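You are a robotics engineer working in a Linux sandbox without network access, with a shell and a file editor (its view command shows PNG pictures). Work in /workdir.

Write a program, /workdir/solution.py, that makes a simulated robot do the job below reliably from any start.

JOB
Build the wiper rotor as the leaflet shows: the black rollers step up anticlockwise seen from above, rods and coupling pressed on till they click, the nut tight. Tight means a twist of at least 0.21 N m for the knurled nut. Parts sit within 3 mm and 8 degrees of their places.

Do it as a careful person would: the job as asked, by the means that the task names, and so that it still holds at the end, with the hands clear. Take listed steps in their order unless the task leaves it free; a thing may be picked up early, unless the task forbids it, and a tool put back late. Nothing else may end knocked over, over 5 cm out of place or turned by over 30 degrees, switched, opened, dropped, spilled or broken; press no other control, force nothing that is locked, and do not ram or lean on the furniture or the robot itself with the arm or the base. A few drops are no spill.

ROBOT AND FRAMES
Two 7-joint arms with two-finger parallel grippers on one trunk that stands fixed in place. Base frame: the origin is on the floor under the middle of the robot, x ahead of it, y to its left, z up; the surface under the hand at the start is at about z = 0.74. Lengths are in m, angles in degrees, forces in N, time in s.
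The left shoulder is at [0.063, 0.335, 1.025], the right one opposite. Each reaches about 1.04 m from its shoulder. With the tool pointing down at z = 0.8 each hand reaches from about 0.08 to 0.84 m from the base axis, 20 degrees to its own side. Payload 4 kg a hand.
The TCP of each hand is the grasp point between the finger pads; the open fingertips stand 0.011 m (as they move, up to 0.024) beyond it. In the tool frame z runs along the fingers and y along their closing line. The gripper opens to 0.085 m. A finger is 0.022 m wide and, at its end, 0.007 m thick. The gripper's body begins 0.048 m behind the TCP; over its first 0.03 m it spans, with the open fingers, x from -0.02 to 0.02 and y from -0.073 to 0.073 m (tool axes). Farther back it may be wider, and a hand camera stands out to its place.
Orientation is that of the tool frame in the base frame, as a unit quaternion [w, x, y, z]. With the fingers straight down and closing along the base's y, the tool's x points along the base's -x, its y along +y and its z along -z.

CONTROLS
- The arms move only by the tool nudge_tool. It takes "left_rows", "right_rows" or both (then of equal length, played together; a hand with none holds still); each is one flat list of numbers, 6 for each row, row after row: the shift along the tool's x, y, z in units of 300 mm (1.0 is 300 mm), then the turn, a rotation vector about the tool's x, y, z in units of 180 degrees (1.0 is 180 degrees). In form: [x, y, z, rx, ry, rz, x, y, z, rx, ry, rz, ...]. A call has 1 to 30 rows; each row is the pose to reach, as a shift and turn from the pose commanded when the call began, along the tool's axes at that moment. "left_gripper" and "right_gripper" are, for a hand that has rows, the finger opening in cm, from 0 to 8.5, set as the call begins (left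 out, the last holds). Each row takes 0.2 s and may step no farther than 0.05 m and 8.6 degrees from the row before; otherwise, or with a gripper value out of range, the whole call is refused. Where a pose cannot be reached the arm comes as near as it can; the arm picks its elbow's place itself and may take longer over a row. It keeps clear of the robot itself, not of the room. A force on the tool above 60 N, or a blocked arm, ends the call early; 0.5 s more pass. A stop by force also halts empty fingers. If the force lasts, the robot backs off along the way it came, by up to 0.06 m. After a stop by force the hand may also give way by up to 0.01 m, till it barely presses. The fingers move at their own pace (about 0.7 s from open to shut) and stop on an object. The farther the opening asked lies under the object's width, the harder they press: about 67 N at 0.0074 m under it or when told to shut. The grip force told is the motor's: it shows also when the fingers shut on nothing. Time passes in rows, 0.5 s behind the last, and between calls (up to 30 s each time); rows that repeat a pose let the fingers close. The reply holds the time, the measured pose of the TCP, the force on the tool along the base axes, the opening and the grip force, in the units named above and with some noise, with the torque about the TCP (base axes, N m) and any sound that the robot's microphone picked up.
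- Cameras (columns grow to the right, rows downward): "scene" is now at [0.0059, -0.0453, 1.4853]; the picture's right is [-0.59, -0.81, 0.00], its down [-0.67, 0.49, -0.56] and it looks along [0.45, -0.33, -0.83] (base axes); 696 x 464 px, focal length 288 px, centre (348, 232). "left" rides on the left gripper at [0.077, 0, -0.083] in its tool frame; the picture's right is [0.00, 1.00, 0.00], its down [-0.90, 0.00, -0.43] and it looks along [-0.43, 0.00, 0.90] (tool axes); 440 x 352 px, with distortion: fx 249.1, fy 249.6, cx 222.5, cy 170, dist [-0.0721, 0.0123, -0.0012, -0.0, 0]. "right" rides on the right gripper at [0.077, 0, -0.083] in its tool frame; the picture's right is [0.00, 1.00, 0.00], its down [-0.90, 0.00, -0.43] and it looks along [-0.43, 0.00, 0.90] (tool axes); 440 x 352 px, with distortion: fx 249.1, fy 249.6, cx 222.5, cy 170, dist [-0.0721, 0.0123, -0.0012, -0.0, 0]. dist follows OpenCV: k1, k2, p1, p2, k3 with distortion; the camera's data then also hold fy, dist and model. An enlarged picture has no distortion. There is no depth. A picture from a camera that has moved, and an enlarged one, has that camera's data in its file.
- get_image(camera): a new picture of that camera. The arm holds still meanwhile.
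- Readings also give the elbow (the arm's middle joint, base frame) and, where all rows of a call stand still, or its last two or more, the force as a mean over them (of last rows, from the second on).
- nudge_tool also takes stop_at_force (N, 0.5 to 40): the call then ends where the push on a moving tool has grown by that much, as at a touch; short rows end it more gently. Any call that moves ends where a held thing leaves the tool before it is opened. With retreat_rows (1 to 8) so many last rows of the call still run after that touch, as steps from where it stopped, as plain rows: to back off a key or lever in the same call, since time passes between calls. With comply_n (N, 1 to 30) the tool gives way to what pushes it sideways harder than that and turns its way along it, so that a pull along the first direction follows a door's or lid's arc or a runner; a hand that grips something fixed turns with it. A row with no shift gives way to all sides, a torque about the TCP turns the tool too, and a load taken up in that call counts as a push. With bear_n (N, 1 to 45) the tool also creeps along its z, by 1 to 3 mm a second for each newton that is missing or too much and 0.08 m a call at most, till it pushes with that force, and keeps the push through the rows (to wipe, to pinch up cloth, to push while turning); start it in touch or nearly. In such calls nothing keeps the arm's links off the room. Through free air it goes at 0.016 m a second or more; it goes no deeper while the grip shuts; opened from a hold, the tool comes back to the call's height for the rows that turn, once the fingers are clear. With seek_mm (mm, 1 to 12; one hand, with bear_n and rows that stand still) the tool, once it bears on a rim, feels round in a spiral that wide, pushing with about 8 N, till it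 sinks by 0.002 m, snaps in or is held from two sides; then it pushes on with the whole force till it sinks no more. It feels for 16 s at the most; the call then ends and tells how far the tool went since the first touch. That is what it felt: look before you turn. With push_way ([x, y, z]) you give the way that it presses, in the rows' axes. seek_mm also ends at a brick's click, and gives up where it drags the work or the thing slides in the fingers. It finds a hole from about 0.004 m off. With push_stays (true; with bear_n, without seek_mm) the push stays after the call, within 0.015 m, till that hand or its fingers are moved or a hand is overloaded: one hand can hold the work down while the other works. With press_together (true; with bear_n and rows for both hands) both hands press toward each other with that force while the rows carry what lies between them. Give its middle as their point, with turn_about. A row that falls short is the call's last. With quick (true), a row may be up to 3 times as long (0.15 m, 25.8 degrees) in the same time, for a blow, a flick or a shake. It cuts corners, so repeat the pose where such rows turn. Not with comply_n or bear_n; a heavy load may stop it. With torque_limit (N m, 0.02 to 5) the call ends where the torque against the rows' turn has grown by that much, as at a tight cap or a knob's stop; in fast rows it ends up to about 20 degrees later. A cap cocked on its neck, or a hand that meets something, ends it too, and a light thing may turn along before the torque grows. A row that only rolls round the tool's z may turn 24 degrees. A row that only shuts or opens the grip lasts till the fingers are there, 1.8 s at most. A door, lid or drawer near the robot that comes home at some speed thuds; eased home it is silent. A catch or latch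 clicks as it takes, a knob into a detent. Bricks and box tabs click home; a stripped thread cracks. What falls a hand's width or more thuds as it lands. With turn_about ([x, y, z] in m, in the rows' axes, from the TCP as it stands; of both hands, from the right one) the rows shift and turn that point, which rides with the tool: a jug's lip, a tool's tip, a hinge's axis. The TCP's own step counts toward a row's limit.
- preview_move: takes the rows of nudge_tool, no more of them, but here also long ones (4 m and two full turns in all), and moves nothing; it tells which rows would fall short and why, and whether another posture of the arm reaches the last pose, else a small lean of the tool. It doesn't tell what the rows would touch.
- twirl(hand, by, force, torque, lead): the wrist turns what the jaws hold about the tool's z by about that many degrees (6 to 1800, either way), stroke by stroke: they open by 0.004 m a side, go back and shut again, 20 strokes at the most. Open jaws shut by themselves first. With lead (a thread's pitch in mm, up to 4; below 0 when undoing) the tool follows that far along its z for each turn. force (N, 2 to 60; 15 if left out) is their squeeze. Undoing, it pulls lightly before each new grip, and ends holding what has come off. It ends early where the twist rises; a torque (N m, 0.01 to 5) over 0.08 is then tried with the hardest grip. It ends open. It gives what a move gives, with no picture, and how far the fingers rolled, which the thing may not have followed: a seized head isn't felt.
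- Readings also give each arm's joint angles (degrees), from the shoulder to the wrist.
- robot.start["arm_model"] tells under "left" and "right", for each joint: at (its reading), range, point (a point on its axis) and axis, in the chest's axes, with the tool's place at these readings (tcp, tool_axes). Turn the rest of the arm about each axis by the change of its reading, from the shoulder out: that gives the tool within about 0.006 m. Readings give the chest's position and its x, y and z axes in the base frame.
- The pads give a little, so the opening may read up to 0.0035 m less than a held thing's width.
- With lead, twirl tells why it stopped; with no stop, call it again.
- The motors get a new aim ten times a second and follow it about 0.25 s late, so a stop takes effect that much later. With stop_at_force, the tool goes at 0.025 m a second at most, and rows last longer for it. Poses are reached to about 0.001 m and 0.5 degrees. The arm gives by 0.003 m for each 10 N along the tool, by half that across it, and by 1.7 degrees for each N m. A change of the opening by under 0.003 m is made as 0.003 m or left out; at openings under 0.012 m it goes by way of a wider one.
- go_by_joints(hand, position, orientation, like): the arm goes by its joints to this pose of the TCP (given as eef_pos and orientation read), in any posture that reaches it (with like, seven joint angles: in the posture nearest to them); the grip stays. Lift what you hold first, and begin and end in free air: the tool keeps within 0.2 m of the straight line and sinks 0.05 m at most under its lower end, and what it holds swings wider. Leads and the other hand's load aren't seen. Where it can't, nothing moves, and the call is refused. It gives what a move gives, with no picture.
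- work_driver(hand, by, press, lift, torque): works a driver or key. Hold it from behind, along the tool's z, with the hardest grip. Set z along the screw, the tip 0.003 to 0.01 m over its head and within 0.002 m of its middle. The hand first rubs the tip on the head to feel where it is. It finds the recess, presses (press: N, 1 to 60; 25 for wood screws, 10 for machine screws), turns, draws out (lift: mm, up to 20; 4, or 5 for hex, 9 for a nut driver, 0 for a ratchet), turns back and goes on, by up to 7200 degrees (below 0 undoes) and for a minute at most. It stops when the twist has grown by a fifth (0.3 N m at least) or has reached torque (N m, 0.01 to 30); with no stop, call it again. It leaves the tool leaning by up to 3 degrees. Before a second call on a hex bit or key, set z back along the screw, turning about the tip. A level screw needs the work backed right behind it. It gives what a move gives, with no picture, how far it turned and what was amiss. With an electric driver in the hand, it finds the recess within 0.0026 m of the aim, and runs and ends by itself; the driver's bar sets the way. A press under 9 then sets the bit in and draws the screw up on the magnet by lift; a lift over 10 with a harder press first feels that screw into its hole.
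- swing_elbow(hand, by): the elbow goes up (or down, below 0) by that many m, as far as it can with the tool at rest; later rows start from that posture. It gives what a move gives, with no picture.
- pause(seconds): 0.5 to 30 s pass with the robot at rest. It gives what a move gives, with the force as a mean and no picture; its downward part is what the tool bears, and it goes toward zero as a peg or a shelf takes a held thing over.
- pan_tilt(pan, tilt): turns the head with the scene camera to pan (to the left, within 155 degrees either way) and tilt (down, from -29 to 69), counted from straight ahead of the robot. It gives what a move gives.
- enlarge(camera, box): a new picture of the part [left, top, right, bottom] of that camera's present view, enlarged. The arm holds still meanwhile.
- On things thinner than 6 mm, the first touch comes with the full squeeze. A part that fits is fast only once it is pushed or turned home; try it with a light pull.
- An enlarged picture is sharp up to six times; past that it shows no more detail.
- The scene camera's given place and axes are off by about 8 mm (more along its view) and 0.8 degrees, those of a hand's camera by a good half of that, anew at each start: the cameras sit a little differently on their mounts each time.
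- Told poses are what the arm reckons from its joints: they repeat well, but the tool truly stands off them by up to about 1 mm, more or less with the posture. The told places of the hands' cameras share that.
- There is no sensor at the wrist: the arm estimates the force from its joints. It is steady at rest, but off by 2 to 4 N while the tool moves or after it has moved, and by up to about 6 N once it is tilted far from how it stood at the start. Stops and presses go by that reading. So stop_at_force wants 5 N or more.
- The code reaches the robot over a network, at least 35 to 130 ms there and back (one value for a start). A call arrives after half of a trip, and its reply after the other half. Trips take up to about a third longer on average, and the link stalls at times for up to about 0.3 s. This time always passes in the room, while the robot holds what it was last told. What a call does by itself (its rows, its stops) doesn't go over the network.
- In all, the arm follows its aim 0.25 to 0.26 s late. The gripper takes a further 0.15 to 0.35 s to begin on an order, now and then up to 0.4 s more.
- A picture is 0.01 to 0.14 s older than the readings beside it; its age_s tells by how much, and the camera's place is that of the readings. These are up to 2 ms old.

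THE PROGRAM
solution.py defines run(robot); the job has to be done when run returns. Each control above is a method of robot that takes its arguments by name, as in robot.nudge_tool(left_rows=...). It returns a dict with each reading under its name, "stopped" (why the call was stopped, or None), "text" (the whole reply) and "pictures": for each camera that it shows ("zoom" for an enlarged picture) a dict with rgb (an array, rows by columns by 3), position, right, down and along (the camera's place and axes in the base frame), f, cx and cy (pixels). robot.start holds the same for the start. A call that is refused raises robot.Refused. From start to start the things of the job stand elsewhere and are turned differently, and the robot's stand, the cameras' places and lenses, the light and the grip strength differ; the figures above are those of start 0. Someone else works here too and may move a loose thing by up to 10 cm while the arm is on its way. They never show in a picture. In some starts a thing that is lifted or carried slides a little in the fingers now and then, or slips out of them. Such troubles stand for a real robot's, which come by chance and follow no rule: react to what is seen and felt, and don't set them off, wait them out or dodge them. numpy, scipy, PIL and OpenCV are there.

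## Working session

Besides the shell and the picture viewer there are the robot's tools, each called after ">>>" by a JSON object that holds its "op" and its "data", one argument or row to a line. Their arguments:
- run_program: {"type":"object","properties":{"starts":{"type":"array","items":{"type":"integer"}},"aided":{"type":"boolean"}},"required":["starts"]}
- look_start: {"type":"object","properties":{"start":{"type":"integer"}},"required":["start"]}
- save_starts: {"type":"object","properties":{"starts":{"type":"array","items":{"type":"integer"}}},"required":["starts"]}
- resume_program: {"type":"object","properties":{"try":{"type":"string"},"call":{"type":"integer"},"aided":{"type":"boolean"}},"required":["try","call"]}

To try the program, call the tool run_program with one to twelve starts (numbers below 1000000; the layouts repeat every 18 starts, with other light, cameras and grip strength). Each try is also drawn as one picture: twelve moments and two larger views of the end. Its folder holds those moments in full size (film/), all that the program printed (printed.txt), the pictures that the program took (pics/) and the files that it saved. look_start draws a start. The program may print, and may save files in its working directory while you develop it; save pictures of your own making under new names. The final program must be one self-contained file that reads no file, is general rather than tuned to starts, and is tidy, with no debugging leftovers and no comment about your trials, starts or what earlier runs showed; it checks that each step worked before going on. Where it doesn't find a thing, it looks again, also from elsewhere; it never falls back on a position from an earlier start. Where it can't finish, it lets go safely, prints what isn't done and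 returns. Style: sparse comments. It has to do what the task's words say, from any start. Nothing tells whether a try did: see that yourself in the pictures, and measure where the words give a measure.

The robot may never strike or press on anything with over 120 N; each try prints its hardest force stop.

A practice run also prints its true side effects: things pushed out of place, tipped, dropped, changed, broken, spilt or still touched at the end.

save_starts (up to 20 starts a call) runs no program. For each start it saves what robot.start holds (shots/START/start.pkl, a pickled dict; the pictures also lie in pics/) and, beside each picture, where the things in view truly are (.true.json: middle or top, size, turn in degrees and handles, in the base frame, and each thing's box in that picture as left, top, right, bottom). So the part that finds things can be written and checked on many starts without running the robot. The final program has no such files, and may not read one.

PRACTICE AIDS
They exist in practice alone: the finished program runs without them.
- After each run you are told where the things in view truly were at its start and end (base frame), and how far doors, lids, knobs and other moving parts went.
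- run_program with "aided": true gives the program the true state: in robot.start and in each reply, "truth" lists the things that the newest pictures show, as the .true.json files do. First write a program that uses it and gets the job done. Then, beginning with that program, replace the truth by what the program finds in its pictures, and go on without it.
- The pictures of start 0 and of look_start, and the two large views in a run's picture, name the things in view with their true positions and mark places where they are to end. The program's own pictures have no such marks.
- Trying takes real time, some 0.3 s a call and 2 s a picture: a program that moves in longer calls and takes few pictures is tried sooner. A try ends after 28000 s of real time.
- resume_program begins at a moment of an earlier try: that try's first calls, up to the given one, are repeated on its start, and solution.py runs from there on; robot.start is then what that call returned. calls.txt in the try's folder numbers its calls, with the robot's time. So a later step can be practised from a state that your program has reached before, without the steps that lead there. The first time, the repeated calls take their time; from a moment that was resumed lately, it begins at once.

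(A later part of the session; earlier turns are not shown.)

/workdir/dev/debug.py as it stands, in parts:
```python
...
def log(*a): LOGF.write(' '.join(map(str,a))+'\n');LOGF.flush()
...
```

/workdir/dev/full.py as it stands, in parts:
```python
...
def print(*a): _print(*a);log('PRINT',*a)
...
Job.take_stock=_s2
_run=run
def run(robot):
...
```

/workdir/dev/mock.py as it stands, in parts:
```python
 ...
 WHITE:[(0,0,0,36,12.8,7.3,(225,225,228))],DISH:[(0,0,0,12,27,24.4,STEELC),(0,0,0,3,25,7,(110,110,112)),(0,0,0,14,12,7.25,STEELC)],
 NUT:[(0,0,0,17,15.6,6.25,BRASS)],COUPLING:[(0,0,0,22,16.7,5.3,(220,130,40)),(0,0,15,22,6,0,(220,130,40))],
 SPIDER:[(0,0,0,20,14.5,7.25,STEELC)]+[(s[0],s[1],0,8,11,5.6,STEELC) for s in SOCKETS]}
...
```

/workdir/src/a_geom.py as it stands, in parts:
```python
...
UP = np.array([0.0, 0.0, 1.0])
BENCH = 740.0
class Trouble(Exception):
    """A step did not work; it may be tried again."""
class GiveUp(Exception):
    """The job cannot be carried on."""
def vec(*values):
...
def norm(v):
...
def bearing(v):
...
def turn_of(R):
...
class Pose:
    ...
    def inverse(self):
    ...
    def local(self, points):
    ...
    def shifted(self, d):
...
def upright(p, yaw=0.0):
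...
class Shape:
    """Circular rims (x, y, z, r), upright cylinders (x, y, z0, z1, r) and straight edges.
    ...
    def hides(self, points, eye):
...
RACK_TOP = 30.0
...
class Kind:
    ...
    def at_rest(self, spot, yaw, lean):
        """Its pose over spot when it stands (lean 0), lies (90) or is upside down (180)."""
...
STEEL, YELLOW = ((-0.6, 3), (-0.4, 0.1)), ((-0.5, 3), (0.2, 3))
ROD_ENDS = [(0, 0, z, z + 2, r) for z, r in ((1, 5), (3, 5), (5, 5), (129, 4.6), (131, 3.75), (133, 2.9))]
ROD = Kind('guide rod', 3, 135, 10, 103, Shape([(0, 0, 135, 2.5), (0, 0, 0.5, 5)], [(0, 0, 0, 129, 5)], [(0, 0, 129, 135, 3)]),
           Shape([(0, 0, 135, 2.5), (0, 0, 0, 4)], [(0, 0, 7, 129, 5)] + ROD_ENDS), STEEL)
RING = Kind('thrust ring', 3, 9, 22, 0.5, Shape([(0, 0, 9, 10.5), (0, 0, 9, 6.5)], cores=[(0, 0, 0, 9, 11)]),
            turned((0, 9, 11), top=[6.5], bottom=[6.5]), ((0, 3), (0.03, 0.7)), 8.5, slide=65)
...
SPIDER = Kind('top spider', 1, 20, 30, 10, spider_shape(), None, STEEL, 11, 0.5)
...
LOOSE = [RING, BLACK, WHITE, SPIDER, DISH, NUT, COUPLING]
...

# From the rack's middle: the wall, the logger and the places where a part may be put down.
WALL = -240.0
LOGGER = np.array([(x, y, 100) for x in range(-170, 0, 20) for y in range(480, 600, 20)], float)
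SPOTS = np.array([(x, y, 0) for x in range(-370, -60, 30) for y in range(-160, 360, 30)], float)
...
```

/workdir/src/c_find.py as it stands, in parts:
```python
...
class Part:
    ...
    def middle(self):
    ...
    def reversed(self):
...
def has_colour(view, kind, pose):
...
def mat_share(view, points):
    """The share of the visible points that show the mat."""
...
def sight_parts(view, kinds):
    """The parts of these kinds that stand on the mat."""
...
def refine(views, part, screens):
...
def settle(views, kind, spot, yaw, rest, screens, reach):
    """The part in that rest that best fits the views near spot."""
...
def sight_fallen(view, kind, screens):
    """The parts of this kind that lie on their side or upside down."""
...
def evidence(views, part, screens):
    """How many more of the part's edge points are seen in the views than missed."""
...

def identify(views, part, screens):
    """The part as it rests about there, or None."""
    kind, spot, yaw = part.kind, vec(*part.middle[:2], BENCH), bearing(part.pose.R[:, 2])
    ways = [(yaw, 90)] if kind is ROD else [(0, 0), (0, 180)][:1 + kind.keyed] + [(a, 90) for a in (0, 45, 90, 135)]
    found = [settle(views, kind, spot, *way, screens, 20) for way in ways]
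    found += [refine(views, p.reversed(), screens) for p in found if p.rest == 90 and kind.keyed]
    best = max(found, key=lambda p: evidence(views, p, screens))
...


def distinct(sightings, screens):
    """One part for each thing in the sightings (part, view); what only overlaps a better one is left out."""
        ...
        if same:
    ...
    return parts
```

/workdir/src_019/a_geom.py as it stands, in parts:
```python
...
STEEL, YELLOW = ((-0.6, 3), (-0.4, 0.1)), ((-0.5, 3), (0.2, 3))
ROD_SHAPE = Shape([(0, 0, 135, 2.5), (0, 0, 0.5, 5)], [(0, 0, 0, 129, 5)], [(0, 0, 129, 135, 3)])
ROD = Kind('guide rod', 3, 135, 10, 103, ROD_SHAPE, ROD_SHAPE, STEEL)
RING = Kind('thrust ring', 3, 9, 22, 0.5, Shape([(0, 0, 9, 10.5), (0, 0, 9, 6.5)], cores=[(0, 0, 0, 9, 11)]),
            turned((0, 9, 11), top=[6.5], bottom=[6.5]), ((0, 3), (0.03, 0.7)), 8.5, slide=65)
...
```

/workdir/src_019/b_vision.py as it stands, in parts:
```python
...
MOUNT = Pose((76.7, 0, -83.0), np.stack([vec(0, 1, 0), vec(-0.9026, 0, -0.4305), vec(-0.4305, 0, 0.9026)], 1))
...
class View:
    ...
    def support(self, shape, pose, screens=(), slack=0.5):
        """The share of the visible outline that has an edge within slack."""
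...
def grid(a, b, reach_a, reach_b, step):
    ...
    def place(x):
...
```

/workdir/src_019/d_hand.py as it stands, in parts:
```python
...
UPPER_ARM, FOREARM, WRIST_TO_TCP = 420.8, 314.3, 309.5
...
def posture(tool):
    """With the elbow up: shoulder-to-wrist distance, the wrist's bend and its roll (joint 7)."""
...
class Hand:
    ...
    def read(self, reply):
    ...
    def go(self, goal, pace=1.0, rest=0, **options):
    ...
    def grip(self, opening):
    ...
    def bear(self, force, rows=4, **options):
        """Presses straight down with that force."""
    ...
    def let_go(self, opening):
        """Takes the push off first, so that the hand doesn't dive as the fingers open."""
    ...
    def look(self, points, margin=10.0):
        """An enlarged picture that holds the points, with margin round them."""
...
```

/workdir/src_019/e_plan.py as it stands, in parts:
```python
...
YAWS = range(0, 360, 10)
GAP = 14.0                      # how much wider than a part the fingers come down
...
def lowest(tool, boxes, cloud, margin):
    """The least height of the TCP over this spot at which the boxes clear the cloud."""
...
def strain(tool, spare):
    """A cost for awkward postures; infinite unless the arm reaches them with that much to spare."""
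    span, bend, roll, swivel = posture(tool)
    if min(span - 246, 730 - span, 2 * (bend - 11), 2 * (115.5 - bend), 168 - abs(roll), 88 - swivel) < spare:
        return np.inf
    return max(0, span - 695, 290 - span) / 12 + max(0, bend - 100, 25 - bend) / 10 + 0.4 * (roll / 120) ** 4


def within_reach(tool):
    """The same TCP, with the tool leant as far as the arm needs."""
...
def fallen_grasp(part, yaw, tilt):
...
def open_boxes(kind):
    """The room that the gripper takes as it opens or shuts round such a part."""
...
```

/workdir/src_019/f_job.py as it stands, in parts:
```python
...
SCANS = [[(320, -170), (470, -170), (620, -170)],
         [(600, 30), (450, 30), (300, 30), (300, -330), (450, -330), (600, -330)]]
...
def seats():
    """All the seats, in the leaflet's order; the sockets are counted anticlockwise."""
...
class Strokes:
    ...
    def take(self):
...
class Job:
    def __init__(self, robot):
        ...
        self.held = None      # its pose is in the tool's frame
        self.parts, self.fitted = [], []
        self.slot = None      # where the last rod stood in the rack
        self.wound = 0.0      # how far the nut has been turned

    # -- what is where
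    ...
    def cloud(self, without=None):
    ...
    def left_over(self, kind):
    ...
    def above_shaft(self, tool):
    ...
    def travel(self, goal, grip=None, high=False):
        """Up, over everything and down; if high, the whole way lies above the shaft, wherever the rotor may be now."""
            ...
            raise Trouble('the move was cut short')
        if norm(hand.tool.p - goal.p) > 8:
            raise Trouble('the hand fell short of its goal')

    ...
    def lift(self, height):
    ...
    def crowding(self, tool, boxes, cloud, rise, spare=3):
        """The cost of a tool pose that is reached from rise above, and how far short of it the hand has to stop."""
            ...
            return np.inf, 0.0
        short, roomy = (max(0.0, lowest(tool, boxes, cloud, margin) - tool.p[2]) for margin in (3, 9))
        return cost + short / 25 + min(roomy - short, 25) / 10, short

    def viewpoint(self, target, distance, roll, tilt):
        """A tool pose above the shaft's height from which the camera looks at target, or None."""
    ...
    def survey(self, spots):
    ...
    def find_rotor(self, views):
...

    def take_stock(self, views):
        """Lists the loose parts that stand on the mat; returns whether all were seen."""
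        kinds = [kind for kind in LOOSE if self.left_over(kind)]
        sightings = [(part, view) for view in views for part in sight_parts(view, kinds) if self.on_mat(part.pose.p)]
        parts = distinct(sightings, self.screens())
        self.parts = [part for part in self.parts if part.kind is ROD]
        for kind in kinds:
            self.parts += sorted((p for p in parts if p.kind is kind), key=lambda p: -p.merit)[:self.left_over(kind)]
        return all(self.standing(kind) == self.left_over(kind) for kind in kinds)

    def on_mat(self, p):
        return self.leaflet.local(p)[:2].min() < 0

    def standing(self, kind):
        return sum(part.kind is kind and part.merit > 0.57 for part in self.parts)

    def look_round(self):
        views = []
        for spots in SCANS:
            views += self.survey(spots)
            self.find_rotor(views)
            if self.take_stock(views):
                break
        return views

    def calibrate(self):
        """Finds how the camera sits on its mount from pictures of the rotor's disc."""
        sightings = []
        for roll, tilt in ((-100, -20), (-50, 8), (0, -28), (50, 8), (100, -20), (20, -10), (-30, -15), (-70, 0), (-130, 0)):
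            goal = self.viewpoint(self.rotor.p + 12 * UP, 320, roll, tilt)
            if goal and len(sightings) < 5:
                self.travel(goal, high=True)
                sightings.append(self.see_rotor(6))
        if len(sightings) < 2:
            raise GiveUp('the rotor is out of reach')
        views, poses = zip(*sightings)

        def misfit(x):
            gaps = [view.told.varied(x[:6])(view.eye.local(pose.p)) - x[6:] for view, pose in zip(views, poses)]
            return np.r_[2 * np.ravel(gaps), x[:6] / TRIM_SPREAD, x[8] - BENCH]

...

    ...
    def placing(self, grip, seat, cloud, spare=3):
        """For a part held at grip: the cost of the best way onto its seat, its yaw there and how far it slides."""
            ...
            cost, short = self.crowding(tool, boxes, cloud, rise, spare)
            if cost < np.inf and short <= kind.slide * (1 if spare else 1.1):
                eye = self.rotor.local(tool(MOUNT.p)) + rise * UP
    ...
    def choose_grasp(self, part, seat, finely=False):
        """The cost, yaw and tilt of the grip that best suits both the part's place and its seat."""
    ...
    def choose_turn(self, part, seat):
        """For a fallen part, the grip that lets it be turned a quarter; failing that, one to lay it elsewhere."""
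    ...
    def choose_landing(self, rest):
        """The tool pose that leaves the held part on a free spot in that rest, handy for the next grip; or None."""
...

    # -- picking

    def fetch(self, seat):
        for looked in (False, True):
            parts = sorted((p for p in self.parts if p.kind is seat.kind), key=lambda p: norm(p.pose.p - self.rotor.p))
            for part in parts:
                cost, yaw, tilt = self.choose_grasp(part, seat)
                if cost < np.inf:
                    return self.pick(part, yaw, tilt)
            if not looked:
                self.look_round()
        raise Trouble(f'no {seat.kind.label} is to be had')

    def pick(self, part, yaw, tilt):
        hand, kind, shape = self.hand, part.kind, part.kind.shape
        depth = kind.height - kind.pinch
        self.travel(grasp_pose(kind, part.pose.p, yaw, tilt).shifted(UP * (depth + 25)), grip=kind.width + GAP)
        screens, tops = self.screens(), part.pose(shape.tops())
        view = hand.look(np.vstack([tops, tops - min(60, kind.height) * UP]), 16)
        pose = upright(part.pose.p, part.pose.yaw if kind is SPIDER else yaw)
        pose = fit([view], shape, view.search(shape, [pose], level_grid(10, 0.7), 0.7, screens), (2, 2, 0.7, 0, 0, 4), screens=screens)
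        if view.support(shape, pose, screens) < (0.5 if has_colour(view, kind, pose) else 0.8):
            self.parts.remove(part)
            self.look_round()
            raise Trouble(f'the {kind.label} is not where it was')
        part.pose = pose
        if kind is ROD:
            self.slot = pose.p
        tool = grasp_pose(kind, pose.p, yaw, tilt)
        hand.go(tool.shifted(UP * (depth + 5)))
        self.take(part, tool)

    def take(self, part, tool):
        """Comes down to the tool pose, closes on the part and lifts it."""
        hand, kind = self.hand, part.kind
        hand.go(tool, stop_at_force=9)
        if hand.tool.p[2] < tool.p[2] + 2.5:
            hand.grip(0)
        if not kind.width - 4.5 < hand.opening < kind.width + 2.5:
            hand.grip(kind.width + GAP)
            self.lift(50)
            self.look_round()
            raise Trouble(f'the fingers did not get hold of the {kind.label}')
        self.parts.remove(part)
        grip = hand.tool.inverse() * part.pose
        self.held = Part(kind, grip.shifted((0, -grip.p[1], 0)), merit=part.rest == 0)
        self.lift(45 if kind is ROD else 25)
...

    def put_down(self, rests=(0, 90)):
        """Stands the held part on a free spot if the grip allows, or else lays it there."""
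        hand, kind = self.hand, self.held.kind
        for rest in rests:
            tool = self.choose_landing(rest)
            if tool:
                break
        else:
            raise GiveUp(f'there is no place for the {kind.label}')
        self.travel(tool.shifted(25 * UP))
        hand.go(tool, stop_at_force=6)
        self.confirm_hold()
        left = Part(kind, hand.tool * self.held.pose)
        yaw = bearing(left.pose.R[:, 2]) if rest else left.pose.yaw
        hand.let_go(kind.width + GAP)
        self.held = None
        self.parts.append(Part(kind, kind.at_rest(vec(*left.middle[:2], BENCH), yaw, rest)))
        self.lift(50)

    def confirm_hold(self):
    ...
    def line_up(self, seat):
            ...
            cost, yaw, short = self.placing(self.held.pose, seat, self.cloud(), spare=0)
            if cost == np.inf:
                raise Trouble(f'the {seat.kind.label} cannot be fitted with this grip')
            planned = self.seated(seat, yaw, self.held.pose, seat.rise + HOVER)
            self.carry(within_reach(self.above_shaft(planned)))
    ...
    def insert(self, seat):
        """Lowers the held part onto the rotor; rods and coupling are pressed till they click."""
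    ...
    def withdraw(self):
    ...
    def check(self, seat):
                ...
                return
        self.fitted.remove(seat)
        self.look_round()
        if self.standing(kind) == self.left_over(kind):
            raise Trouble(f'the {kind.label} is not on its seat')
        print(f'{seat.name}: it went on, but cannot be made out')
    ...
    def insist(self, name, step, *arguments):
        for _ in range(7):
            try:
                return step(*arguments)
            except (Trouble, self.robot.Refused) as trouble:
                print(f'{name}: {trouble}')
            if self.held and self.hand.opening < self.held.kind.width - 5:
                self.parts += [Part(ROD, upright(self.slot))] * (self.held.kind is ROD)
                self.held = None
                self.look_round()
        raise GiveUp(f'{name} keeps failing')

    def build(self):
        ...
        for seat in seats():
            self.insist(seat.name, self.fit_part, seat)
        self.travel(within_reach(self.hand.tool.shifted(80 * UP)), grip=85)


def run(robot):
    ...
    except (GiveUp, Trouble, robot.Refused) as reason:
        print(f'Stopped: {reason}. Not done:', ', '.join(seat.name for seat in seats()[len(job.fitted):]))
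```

View /tmp/m.png

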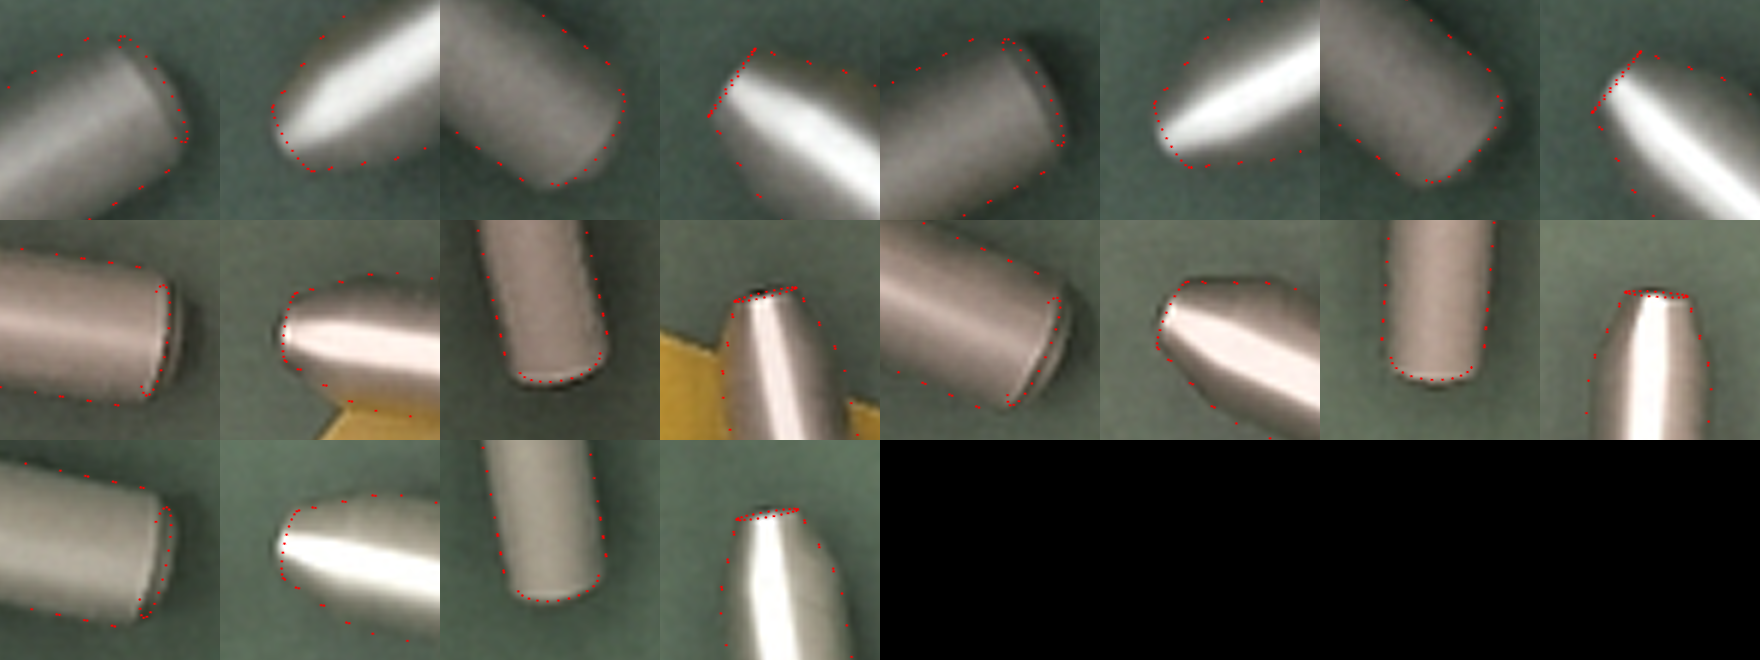

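```bash
cd /workdir; python - <<'E'
p='src/a_geom.py';s=open(p).read()
a=s.index('ROD_ENDS =');b=s.index("RING = Kind(")
s=s[:a]+'''ROD_SHAPE = Shape([(0, 0, 135, 2.5), (0, 0, 0.5, 5)], [(0, 0, 0, 129, 5)], [(0, 0, 129, 135, 3)])
ROD = Kind('guide rod', 3, 135, 10, 103, ROD_SHAPE, ROD_SHAPE, STEEL)
'''+s[b:]
s=s.replace('''# From the rack's middle: the wall, the logger and the places where a part may be put down.
WALL = -240.0
''','''# From the rack's middle: the wall, the taped-off area, the logger and the places where a part may be put down.
WALL = -240.0
WORK_AREA = vec(-415, -235, -50), vec(70, 380, 50)
''')
open(p,'w').write(s)

p='src/c_find.py';s=open(p).read()
a=s.index('def identify(');b=s.index('def distinct(')
s=s[:a]+'''def bluntness(views, rod):
    """How wide a lying rod looks just short of its foot; its tip is pointed."""
    points = rod.pose(grid((0, 1, 0), (0, 0, 1), 9, 0.5, 0.25) + 2 * UP)
    return sum(1 - mat_share(view, points) for view in views)


def identify(views, part, screens):
    """The part as it rests about there, or None."""
    kind, spot = part.kind, vec(*part.middle[:2], BENCH)
    if kind is ROD:
        rod = settle(views, kind, spot, bearing(part.pose.R[:, 2]), 90, screens, 20)
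        best = max(rod, rod.reversed(), key=lambda p: bluntness(views, p))
    else:
        ways = [(0, 0)] + [(0, 180)] * kind.keyed + [(yaw, 90) for yaw in (0, 45, 90, 135)]
        found = [settle(views, kind, spot, *way, screens, 20) for way in ways]
        found += [refine(views, p.reversed(), screens) for p in found if p.rest == 90 and kind.keyed]
        best = max(found, key=lambda p: evidence(views, p, screens))
    sure = best.merit > (0.5 if kind is ROD else 0.65) and any(has_colour(view, kind, best.pose) for view in views)
    return best if sure else None


'''+s[b:]
open(p,'w').write(s)

p='src/e_plan.py';s=open(p).read()
s=s.replace('''    span, bend, roll, swivel = posture(tool)
    if min(span - 246, 730 - span, 2 * (bend - 11), 2 * (115.5 - bend), 168 - abs(roll), 88 - swivel) < spare:
        return np.inf
    return max(0, span - 695, 290 - span) / 12 + max(0, bend - 100, 25 - bend) / 10 + 0.4 * (roll / 120) ** 4
''','''    span, bend, roll, swivel = posture(tool)
    if min(span - 246, 730 - span, 2 * (bend - 11), 2 * (115.5 - bend), 168 - abs(roll), 88 - swivel) < spare:
        return np.inf
    x, y, _ = tool((0, 0, -WRIST_TO_TCP))
    cramped = max(0, y - 200) / 20 + max(0, 230 - x) / 8    # by the left arm and the trunk
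    return max(0, span - 695, 290 - span) / 12 + max(0, bend - 100, 25 - bend) / 10 + 0.4 * (roll / 120) ** 4 + cramped
''')
open(p,'w').write(s)

p='src/f_job.py';s=open(p).read()
s=s.replace('''        self.wound = 0.0      # how far the nut has been turned
''','''        self.upset = False    # whether anything may have fallen over
        self.missed = []      # tool poses that the arm did not reach
        self.wound = 0.0      # how far the nut has been turned
''')
s=s.replace('''        if norm(hand.tool.p - goal.p) > 8:
            raise''','''        if norm(hand.tool.p - goal.p) > 8 or norm(turn_of(goal.R.T @ hand.tool.R)) > 8:
            self.missed.append(goal)
            raise''')
s=s.replace('''        short, roomy = (max(0.0, lowest(tool, boxes, cloud, margin) - tool.p[2]) for margin in (3, 9))
''','''        cost += sum(8 for pose in self.missed if norm(pose.p - tool.p) < 120 and norm(pose.R - tool.R) < 0.6)
        short, roomy = (max(0.0, lowest(tool, boxes, cloud, margin) - tool.p[2]) for margin in (3, 9))
''')
a=s.index('    def take_stock(');b=s.index('    def calibrate(')
s=s[:a]+'''    def take_stock(self, views):
        """Lists the loose parts that stand on the mat; returns whether all were seen."""
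        kinds = [kind for kind in LOOSE if self.left_over(kind)]
        sightings = [(part, view) for view in views for part in sight_parts(view, kinds) if self.on_mat(part)]
        self.parts = [part for part in self.parts if part.kind is ROD and not part.rest]
        for part in sorted(distinct(sightings, self.screens()), key=lambda p: -p.merit):
            if self.upset or self.missing(part.kind, 0) > 0:
                self.parts.append(part)
        return not any(self.missing(kind) > 0 for kind in kinds)

    def on_mat(self, part):
        return self.leaflet.local(part.middle)[:2].min() < 0

    def missing(self, kind, merit=0.57):
        return self.left_over(kind) - sum(part.kind is kind and part.merit > merit for part in self.parts)

    def look_round(self):
        """Finds the rotor and the loose parts anew; what may have fallen is looked at closely."""
        known, views = [part for part in self.parts if not part.rest], []
        for spots in SCANS:
            views += self.survey(spots)
            self.find_rotor(views)
            if self.take_stock(views) and not self.upset:
                return
        seen, self.parts = self.parts, []
        for part in seen:
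            stayed = any(old.kind is part.kind and norm(old.middle - part.middle) < 8 for old in known)
            if part.merit > 0.57 and (stayed or not self.upset) or part.kind in (ROD, SPIDER):
                self.parts.append(part)
        for kind in [ROD] + LOOSE:
            if self.missing(kind) > 0 and kind.body:
                self.search(kind, views, [part for part in seen if part.kind is kind and part not in self.parts])

    def search(self, kind, views, standing):
        """Examines whatever looks like a missing part of this kind, the likeliest first."""
        def promise(part):
            at = self.rack.local(part.middle)
            return part.merit - 0.4 * ((at < WORK_AREA[0]) | (at > WORK_AREA[1])).any()

        screens = self.screens() + [part.screen for part in self.parts]
        fallen = distinct([(p, view) for view in views for p in sight_fallen(view, kind, screens) if self.on_mat(p)], screens)
        tried = []
        for guess in sorted(standing + fallen, key=promise, reverse=True):
            if self.missing(kind, 0.49) > 0 and len(tried) < 6 and all(norm(guess.middle - p) > 15 for p in tried):
                part = self.examine(guess)
                tried.append((part or guess).middle)
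                if part and all(norm(part.middle - other.middle) > 8 for other in self.parts):
                    self.parts.append(part)
        doubtful = [p for p in standing if all(norm(p.middle - other.middle) > 15 for other in self.parts)]
        self.parts += doubtful[:max(0, self.missing(kind, 0)) * (not kind.keyed or not self.upset)]

    def examine(self, part):
        """The part as it rests, from close looks from several sides; None if it isn't there."""
        screens, views, rolls = self.screens() + [p.screen for p in self.parts if p is not part], [], []
        for roll in (0, -70, 70, -35, 35, -110, 110, -145, 145):
            places = [self.viewpoint(part.middle, 250, roll, tilt) for tilt in (10, -5, -25)]
            places = [place for place in places if place and not any(
                shape.hides(pose.local(part.middle[None]), pose.local(place(MOUNT.p)))[0] for shape, pose in screens)]
            if places and len(views) < 3 and all(abs(roll - other) > 60 for other in rolls):
                self.travel(places[0], high=True)
                views.append(self.hand.look(part.points, 25))
                rolls.append(roll)
        found = identify(views, part, screens) if views else None
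        return found and Part(part.kind, found.pose)

'''+s[b:]

a=s.index('    def fetch(');b=s.index('    def pick(')
s=s[:a]+'''    def fetch(self, seat):
        """Picks up a part for the seat; one that has fallen over is stood up first."""
        looked = False
        for _ in range(8):
            parts = sorted((p for p in self.parts if p.kind is seat.kind), key=lambda p: norm(p.pose.p - self.rotor.p))
            best = (np.inf,)
            for part in parts:
                if not part.rest and best[0] > 6:
                    best = min(best, (*self.choose_grasp(part, seat), part), key=lambda option: option[0])
            if best[0] < np.inf:
                return self.pick(best[3], *best[1:3])
            if not any(self.turn_over(part, seat) for part in parts if part.rest):
                if looked:
                    break
                self.look_round()
                looked = True
            if self.held:
                return
        raise Trouble(f'no {seat.kind.label} is to be had')

    def turn_over(self, fallen, seat):
        """Turns a fallen part a quarter towards standing; a rod stays in the hand. Returns whether that got anywhere."""
        part = self.examine(fallen)
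        self.parts.remove(fallen)
        if not part:
            return False
        self.parts.append(part)
        if not part.rest:
            return True
        cost, tool, pose = self.choose_turn(part, seat)
        if cost == np.inf:
            return False
        part.pose = pose
        self.travel(tool.shifted(UP * (part.kind.width + 20)), grip=part.kind.width + GAP)
        self.take(part, tool)
        if part.kind is not ROD or cost > 50:
            self.put_down((part.rest - 90, part.rest) if cost < 50 else (part.rest,))
        return True

'''+s[b:]
s=s.replace('''        if view.support(shape, pose, screens) < (0.5 if has_colour(view, kind, pose) else 0.8):''','''        if view.support(shape, pose, screens) < (0.58 if has_colour(view, kind, pose) else 0.8):''')
s=s.replace('''            hand.grip(kind.width + GAP)
            self.lift(50)
            self.look_round()
''','''            hand.grip(kind.width + GAP)
            self.lift(50)
            self.parts.remove(part)
            self.parts += [part] * (kind is ROD and not part.rest)
            self.upset = True
            self.look_round()
''')
s=s.replace('''    def put_down(self, rests=(0, 90)):
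        """Stands the held part on a free spot if the grip allows, or else lays it there."""
        hand, kind = self.hand, self.held.kind
        for rest in rests:
            tool = self.choose_landing(rest)
            if tool:
                break
        else:
            raise GiveUp(f'there is no place for the {kind.label}')
        self.travel(tool.shifted(25 * UP))
        hand.go(tool, stop_at_force=6)
        self.confirm_hold()
        left = Part(kind, hand.tool * self.held.pose)
        yaw = bearing(left.pose.R[:, 2]) if rest else left.pose.yaw
        hand.let_go(kind.width + GAP)
        self.held = None
        self.parts.append(Part(kind, kind.at_rest(vec(*left.middle[:2], BENCH), yaw, rest)))
        self.lift(50)
''','''    def put_down(self, rests=(0, 90, 180)):
        """Leaves the held part on a free spot, in the first of the rests that the grip allows."""
        hand, kind = self.hand, self.held.kind
        for rest in rests:
            racked = kind is ROD and rest == 0
            tool = self.choose_slot() if racked else self.choose_landing(rest)
            if tool:
                break
        else:
            raise GiveUp(f'there is no place for the {kind.label}')
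        self.travel(tool.shifted(UP * (25 + RACK_TOP * racked)))
        hand.go(tool, stop_at_force=6)
        if racked and hand.tool.p[2] > tool.p[2] + 15:
            hand.bear(8, seek_mm=4)
        self.confirm_hold()
        left = Part(kind, hand.tool * self.held.pose)
        yaw = bearing(left.pose.R[:, 2]) if rest else left.pose.yaw
        hand.let_go(kind.width + GAP)
        self.held, self.upset = None, True
        self.parts.append(Part(kind, kind.at_rest(vec(*left.middle[:2], BENCH), yaw, rest)))
        self.lift(50)
''')
s=s.replace('''    # -- picking
''','''    def choose_slot(self):
        """The tool pose that stands the held rod back in the rack, or None."""
        tools = [upright(self.slot, yaw) * self.held.pose.inverse() for yaw in YAWS]
        costs = [self.crowding(tool, open_boxes(ROD), self.cloud(), 55) for tool in tools]
        costs = [np.inf if short else cost for cost, short in costs]
        return tools[np.argmin(costs)] if min(costs) < np.inf else None

    # -- picking
''')
s=s.replace('''            if cost == np.inf:
                raise Trouble(f'the {seat.kind.label} cannot be fitted with this grip')''','''            if cost == np.inf:
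                self.put_down()
                raise Trouble(f'the {seat.kind.label} cannot be fitted with this grip')''')
s=s.replace('''            if cost < np.inf and short <= kind.slide''','''            if cost < np.inf and tool.lean > 137 and short <= kind.slide''')
s=s.replace('''        if self.standing(kind) == self.left_over(kind):
            raise Trouble(f'the {kind.label} is not on its seat')''','''        if self.missing(kind) <= 0:
            raise Trouble(f'the {kind.label} is not on its seat')''')
s=s.replace('''        self.fitted.remove(seat)
        self.look_round()''','''        self.fitted.remove(seat)
        self.upset = True
        self.look_round()''')
s=s.replace('''        for _ in range(7):
            try:
                return step(*arguments)
            except (Trouble, self.robot.Refused) as trouble:
                print(f'{name}: {trouble}')
            if self.held and self.hand.opening < self.held.kind.width - 5:
                self.parts += [Part(ROD, upright(self.slot))] * (self.held.kind is ROD)
                self.held = None
                self.look_round()
        raise GiveUp(f'{name} keeps failing')
''','''        for _ in range(10):
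            try:
                self.notice_loss()
                return step(*arguments)
            except (Trouble, self.robot.Refused) as trouble:
                print(f'{name}: {trouble}')
        raise GiveUp(f'{name} keeps failing')

    def notice_loss(self):
        if self.held and self.hand.opening < self.held.kind.width - 5:
            if self.held.kind is ROD:
                self.parts.append(Part(ROD, upright(self.slot), merit=0.3))     # it may have slid back into the rack
            self.held, self.upset = None, True
            self.look_round()

    def stand_back(self):
        """Puts down whatever is held and takes the hand out of the way."""
        if self.held and self.hand.opening > self.held.kind.width - 5:
            self.put_down()
        self.held = None
        self.withdraw()
        self.travel(within_reach(self.above_shaft(self.hand.tool).shifted(60 * UP)), grip=85)
''')
s=s.replace('''        self.travel(within_reach(self.hand.tool.shifted(80 * UP)), grip=85)

''','''
''')
s=s.replace('''        print(f'Stopped: {reason}. Not done:', ', '.join(seat.name for seat in seats()[len(job.fitted):]))
''','''        print(f'Stopped: {reason}. Not done:', ', '.join(seat.name for seat in seats()[job.done:]))
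    try:
        job.stand_back()
    except (GiveUp, Trouble, robot.Refused) as reason:
        print(f'The hand stays where it is: {reason}.')
''')
s=s.replace('''            self.insist(seat.name, self.fit_part, seat)
''','''            self.insist(seat.name, self.fit_part, seat)
            self.done += 1
''')
s=s.replace('''        self.parts, self.fitted = [], []
''','''        self.parts, self.fitted = [], []
        self.done = 0
''')
open(p,'w').write(s)

p='dev/full.py';s=open(p).read()
s=s.replace('''_run=run''','''_ex=Job.examine
def _e(self,part):
    n=len(VIEWS);r=_ex(self,part);log('  examine',part.kind.label,part.rest,part.middle,'%.2f'%part.merit,'views',n,len(VIEWS),'->',r and (r.rest,r.middle,round(bearing(r.pose.R[:,2])),round(r.pose.lean)));return r
Job.examine=_e
_ct=Job.choose_turn
def _t(self,part,seat):
    r=_ct(self,part,seat);log('  turn %.1f'%r[0],r[1] and (r[1].p,r[1].R[:,2]*100));return r
Job.choose_turn=_t
_cl=Job.choose_landing
def _la(self,rest):
    r=_cl(self,rest);log('  landing',rest,r and (r.p,r.R[:,2]*100));return r
Job.choose_landing=_la
_lr=Job.look_round
def _lo(self):
    _lr(self);log('  round',' '.join('%s%d(%d,%d,%.1f)'%(p.kind.label[:5],p.rest,*p.middle[:2],p.merit) for p in self.parts))
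Job.look_round=_lo
_run=run''')
open(p,'w').write(s)
E
python dev/t9.py | grep -E "guide|thrust"| cut -c1-100; dev/build.sh dev/debug.py dev/full.py; N=14 dev/mm.sh '4 drop2 drop9' '2 drop5 drop19 flip'
```

```text
2 guide  [607. 105. 745.] 160 -> (90, array([605.7, 104.6, 744.4]), 160, 90)  0
2 thrust [397. -15. 751.] 120 -> (90, array([395.9, -14.3, 751.2]), 122, 90) 90/121:198(0.94) 90/121
2 guide  [ 606. -316.  745.] 120 -> (90, array([ 605.7, -315.3,  744.1]), 120, 90)  0
12 guide  [488.   8. 745.] 120 -> (90, array([488.9,   8.3, 744.5]), 120, 90)  0
12 guide  [428. -83. 745.] 100 -> (90, array([429. , -82. , 744.6]), 100, 90)  0
11 guide  [ 553. -135.  745.] 99 -> (90, array([ 551.8, -134.6,  744.5]), 100, 90)  0
11 thrust [553. 106. 751.] 160 -> (0, array([535.4, 107.6, 744.7]), -6, 0) 0/-5:144(0.99) 90/15:-49(
      1 MOCK slip thrust ring [442. -48. 740.]
      1 thrust ring on rod B: the move was cut short
      1 MOCK slip knurled nut [ 410. -247.  757.]
      1 knurled nut: the move was cut short
      1 MOCK touch shaft [565. -95. 935.] t 623
      9 knurled nut: the fingers did not close on the nut
      1 Stopped: knurled nut keeps failing. Not done: knurled nut, coupling
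      1 MOCK end 2 on 17 / 19 t 680 jumps 123 calls 405 pics 135 real 113
      1 MOCK slip guide rod [ 622. -211.  745.]
      1 guide rod B: the move was cut short
      1 guide rod B: the guide rod is not where it was
      1 MOCK slip guide rod [ 557. -314.  745.]
      1 guide rod C: the move was cut short
      1 guide rod C: the guide rod is not where it was
      1 guide rod C: no guide rod is to be had
      1 The nut took a twist of about 0.29 N m.
      1 The rotor is built.
      1 MOCK end 4 on 19 / 19 t 1719 jumps 221 calls 752 pics 290 real 281
```

```bash
cd /workdir; sed -i 's/NUT:\[(0,0,0,17,15.6,6.25,BRASS)\]/NUT:[(0,0,5,17,15.6,6.25,BRASS),(0,0,0,5,10.7,6.25,BRASS)]/' dev/mock.py; grep -E "^==|examine|turn|landing|round|PRINT|lined" mock/4/log.txt | grep -v '<' | cut -c1-150 | head -50;  grep -E "examine|turn|landing|round|PRINT" mock/2/log.txt | grep -v '<' | cut -c1-150 | head -12
```

```text
== calibrating the camera cpu 3
== guide rod A cpu 10
  lined [155.   0.] foot [-0.   0.  19.5] grip [  0.    0.  126.8]
== guide rod B cpu 11
PRINT guide rod B: the move was cut short
  examine guide rod 90 [ 652.7 -270.5  744.9] 1.00 views 34 37 -> (90, array([ 652.7, -270.1,  745.4]), -63, 90)
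  round guide0(724,-354,1.0) guide0(725,-295,0.3) distr0(407,-371,1.0) top s0(379,-265,1.0) white0(518,-7,1.0) white0(721,5,1.0) white0(638,-23,1.0) w
  examine guide rod 90 [ 653.2 -270.6  744.8] 1.00 views 56 59 -> (90, array([ 652.7, -270.1,  745.4]), -63, 90)
  round guide0(724,-354,1.0) distr0(407,-371,1.0) top s0(379,-265,1.0) white0(518,-7,1.0) white0(721,5,1.0) white0(638,-23,1.0) white0(556,45,1.0) whi
PRINT guide rod B: the guide rod is not where it was
  lined [335.   0.] foot [-0.   0.  19.5] grip [ -0.4   0.1 127.3]
== guide rod C cpu 73
  examine guide rod 90 [ 652.7 -270.1  745.4] 1.00 views 63 66 -> (90, array([ 652.9, -270.6,  745.3]), -63, 90)
  turn 50.1 (array([ 667.8, -299.5,  764.6]), array([   0.,    0., -100.]))
  landing 90 (array([ 550.8, -396.4,  764.4]), array([   0.,    0., -100.]))
  examine guide rod 90 [ 534.5 -424.5  745. ] 1.00 views 66 69 -> (90, array([ 534.6, -424.5,  745.5]), -120, 90)
  turn 50.4 (array([ 519.4, -450.9,  765.5]), array([ -4.4,  -7.5, -99.6]))
  landing 90 (array([ 549.7, -398.2,  765.1]), array([  4.4,   7.5, -99.6]))
  examine guide rod 90 [ 534.5 -424.5  745. ] 1.00 views 69 72 -> (90, array([ 534.7, -424.5,  745.3]), -120, 90)
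  turn 50.4 (array([ 519.5, -450.8,  765.3]), array([ -4.4,  -7.5, -99.6]))
  landing 90 (array([ 549.7, -398.2,  765.1]), array([  4.4,   7.5, -99.6]))
  examine guide rod 90 [ 534.5 -424.5  745. ] 1.00 views 72 75 -> (90, array([ 534.7, -424.5,  745.5]), -120, 90)
  turn 50.4 (array([ 519.5, -450.8,  765.6]), array([ -4.4,  -7.5, -99.6]))
  landing 90 (array([ 549.7, -398.2,  765.1]), array([  4.4,   7.5, -99.6]))
  examine guide rod 90 [ 534.5 -424.5  745. ] 1.00 views 75 78 -> (90, array([ 534.7, -424.5,  745.3]), -120, 90)
  turn 50.4 (array([ 519.5, -450.8,  765.3]), array([ -4.4,  -7.5, -99.6]))
  landing 90 (array([ 549.7, -398.2,  765.1]), array([  4.4,   7.5, -99.6]))
  examine guide rod 90 [ 534.5 -424.5  745. ] 1.00 views 78 81 -> (90, array([ 534.7, -424.5,  745.5]), -120, 90)
  turn 50.4 (array([ 519.5, -450.8,  765.6]), array([ -4.4,  -7.5, -99.6]))
  landing 90 (array([ 549.7, -398.2,  765.1]), array([  4.4,   7.5, -99.6]))
PRINT guide rod C: the move was cut short
  examine guide rod 90 [ 546.1 -380.6  744.9] 1.00 views 99 102 -> (90, array([ 546.4, -380. ,  745.3]), -99, 90)
  round guide0(725,-355,0.3) distr0(407,-371,1.0) top s0(379,-265,1.0) white0(518,-7,1.0) white0(721,5,1.0) white0(638,-23,1.0) white0(341,1,1.0) whit
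  examine guide rod 90 [ 546.1 -380.6  744.9] 1.00 views 121 124 -> (90, array([ 546.4, -380. ,  745.3]), -99, 90)
  round distr0(407,-371,1.0) top s0(379,-265,1.0) white0(518,-7,1.0) white0(721,5,1.0) white0(341,1,1.0) white0(638,-23,1.0) white0(556,45,1.0) white0
PRINT guide rod C: the guide rod is not where it was
  examine guide rod 90 [ 546.4 -380.   745.3] 1.00 views 124 127 -> (90, array([ 546.3, -380.6,  745.4]), -99, 90)
  turn 50.2 (array([ 541.1, -412.7,  764.6]), array([   0.,    0., -100.]))
  landing 90 (array([ 550.8, -396.4,  764.2]), array([   0.,    0., -100.]))
  examine guide rod 90 [ 534.5 -424.5  745. ] 1.00 views 127 130 -> (90, array([ 534.6, -424.5,  745.5]), -120, 90)
  turn 50.4 (array([ 519.4, -450.9,  765.6]), array([ -4.4,  -7.5, -99.6]))
  landing 90 (array([ 549.7, -398.2,  765.1]), array([  4.4,   7.5, -99.6]))
  examine guide rod 90 [ 534.5 -424.5  745. ] 1.00 views 130 133 -> (90, array([ 534.7, -424.5,  745.3]), -120, 90)
  turn 50.4 (array([ 519.5, -450.8,  765.3]), array([ -4.4,  -7.5, -99.6]))
  landing 90 (array([ 549.7, -398.2,  765.1]), array([  4.4,   7.5, -99.6]))
  examine guide rod 90 [ 534.5 -424.5  745. ] 1.00 views 133 136 -> (90, array([ 534.7, -424.5,  745.5]), -120, 90)
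  turn 50.4 (array([ 519.5, -450.8,  765.6]), array([ -4.4,  -7.5, -99.6]))
  landing 90 (array([ 549.7, -398.2,  765.1]), array([  4.4,   7.5, -99.6]))
  examine guide rod 90 [ 534.5 -424.5  745. ] 1.00 views 136 139 -> (90, array([ 534.7, -424.5,  745.3]), -120, 90)
  turn 50.4 (array([ 519.5, -450.8,  765.3]), array([ -4.4,  -7.5, -99.6]))
PRINT thrust ring on rod B: the move was cut short
  examine thrust ring 0 [441.5 -47.9 744.5] 1.00 views 46 49 -> (0, array([441.9, -47.6, 744.5]), 3, 0)
  round distr0(557,-222,1.0) top s0(400,-130,1.0) white0(546,67,1.0) knurl0(379,-286,1.0) coupl0(600,-396,1.0) white0(347,158,1.0) white0(277,14,1.0) 
PRINT knurled nut: the move was cut short
  examine knurled nut 0 [ 410.3 -246.7  748.5] 1.00 views 120 123 -> (0, array([ 410.1, -246.5,  748.8]), 12, 0)
  round coupl0(600,-396,1.0) knurl0(410,-246,1.0)
PRINT knurled nut: the fingers did not close on the nut
PRINT knurled nut: the fingers did not close on the nut
PRINT knurled nut: the fingers did not close on the nut
PRINT knurled nut: the fingers did not close on the nut
PRINT knurled nut: the fingers did not close on the nut
PRINT knurled nut: the fingers did not close on the nut
```

```bash
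cd /workdir; grep -E "^==|examine|turn|landing|round|PRINT|lined" mock/4/log.txt | grep -v '<' | cut -c1-150 | sed -n '51,70p'; cat > dev/t11.py <<'E'
exec(open('/workdir/dev/load.py').read())
sys.path.insert(0,'/workdir/dev')
import runpy
M=runpy.run_path('/workdir/dev/mock.py')
def mkjob(st):
    R=M['Robot'](st,[]);j=Job(R);P=lambda p:Pose(p.p,p.R)
    j.rotor,j.rack,j.leaflet=P(R.rotor),P(R.rack),P(R.leaf);K={k.label:k for k in LOOSE+[ROD]}
    j.parts=[Part(K[t.kind.label],P(t.pose)) for t in R.things];return j
if __name__=='__main__':
  for st in range(18):
    j=mkjob(st);S=seats();out=[]
    for k in range(3):
        j.fitted=S[:k];row=[]
        for tilt in (-45,-50,-55,-60):
            rod=Part(ROD,ROD.at_rest(vec(400,0,BENCH),0,90));tool=fallen_grasp(rod,0,tilt);g=tool.inverse()*rod.pose
            row.append(j.placing(g,S[k],j.cloud())[0])
        out.append(np.round(row,1))
    print(st,j.rotor.p[:2].round(),*out)
E
python dev/t11.py
```

```text
  landing 90 (array([ 549.7, -398.2,  765.1]), array([  4.4,   7.5, -99.6]))
  examine guide rod 90 [ 534.5 -424.5  745. ] 1.00 views 139 142 -> (90, array([ 534.7, -424.5,  745.5]), -120, 90)
  turn 50.4 (array([ 519.5, -450.8,  765.6]), array([ -4.4,  -7.5, -99.6]))
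  landing 90 (array([ 549.7, -398.2,  765.1]), array([  4.4,   7.5, -99.6]))
  examine guide rod 90 [ 534.5 -424.5  745. ] 1.00 views 142 145 -> (90, array([ 534.7, -424.5,  745.3]), -120, 90)
  turn 50.4 (array([ 519.5, -450.8,  765.3]), array([ -4.4,  -7.5, -99.6]))
  landing 90 (array([ 549.7, -398.2,  765.1]), array([  4.4,   7.5, -99.6]))
  examine guide rod 90 [ 534.5 -424.5  745. ] 1.00 views 145 148 -> (90, array([ 534.7, -424.5,  745.5]), -120, 90)
  turn 50.4 (array([ 519.5, -450.8,  765.6]), array([ -4.4,  -7.5, -99.6]))
  landing 90 (array([ 549.7, -398.2,  765.1]), array([  4.4,   7.5, -99.6]))
PRINT guide rod C: no guide rod is to be had
  examine guide rod 90 [ 534.5 -424.5  745. ] 1.00 views 148 151 -> (90, array([ 534.7, -424.5,  745.3]), -120, 90)
  turn 50.4 (array([ 519.5, -450.8,  765.3]), array([ -4.4,  -7.5, -99.6]))
  landing 90 (array([ 549.7, -398.2,  765.1]), array([  4.4,   7.5, -99.6]))
  examine guide rod 90 [ 534.5 -424.5  745. ] 1.00 views 151 154 -> (90, array([ 534.7, -424.5,  745.5]), 60, 90)
  turn 5.3 (array([ 560. , -380.6,  764.7]), array([-38.3, -66.3, -64.3]))
  lined [10.  0.] foot [-0.  -0.  19.5] grip [ 61.    0.1 103.1]
== thrust ring on rod A cpu 188
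  lined [40.  49.7] foot [  0.    0.  123.5] grip [-2.1  0.1 23.9]
== thrust ring on rod B cpu 190
0 [ 406. -404.] [inf 0.3 0.3 0.3] [inf 0.5 0.5 0.4] [inf  0.  0.  0.]
1 [ 733. -136.] [inf 0.2 0.3 0.3] [inf 0.2 0.3 0.3] [inf 0.8 1.3 1.2]
2 [565. -95.] [inf 0.  0.  0.1] [inf 0.4 0.3 0.3] [inf 0.  0.1 0.1]
3 [ 485. -266.] [inf  0.  0.  0.] [inf 0.2 0.2 0.2] [inf 1.5 0.5 0.1]
4 [ 557. -215.] [inf 0.2 0.2 0.2] [inf  0.  0.  0.] [inf 0.5 0.  0.1]
5 [ 480. -132.] [inf 0.1 0.1 0.1] [inf  0.  0.  0.] [inf 0.1 0.  0. ]
6 [526.  -9.] [inf 0.1 0.1 0.1] [inf 0.2 0.1 0. ] [inf 0.2 0.2 0.3]
7 [540. -50.] [inf 0.6 0.6 0.2] [inf  0.  0.  0.] [inf 0.  0.1 0.2]
8 [ 682. -119.] [inf 0.2 0.3 0.3] [inf 0.2 0.3 0.4] [inf 0.5 0.6 0.5]
9 [ 606. -130.] [inf 0.1 0.1 0.1] [inf 0.1 0.2 0.3] [inf 0.2 0.1 0. ]
10 [571. -98.] [inf 0.1 0.1 0.2] [inf  0.  0.  0.] [inf 0.2 0.1 0.1]
11 [ 516. -183.] [inf  0.  0.  0.] [inf 0.2 0.1 0.2] [inf 0.3 0.  0. ]
12 [ 550. -142.] [inf 0.5 0.6 0.2] [inf  0.  0.  0.] [inf 0.  0.1 0.1]
13 [ 517. -153.] [inf 0.  0.  0.1] [inf  0.  0.  0.] [inf 0.2 0.2 0.1]
14 [400. -57.] [inf 0.2 0.2 0.2] [inf  0.  0.  0.] [inf 0.1 0.1 0. ]
15 [ 338. -350.] [inf inf inf inf] [inf  0.  0.  0.] [inf  0.  0.  0.]
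16 [ 594. -100.] [inf 0.4 0.4 0.3] [inf  0.  0.  0.] [inf 0.1 0.1 0.2]
17 [ 532. -142.] [inf 0.1 0.1 0.1] [inf  0.  0.  0.] [inf 0.1 0.1 0. ]
```

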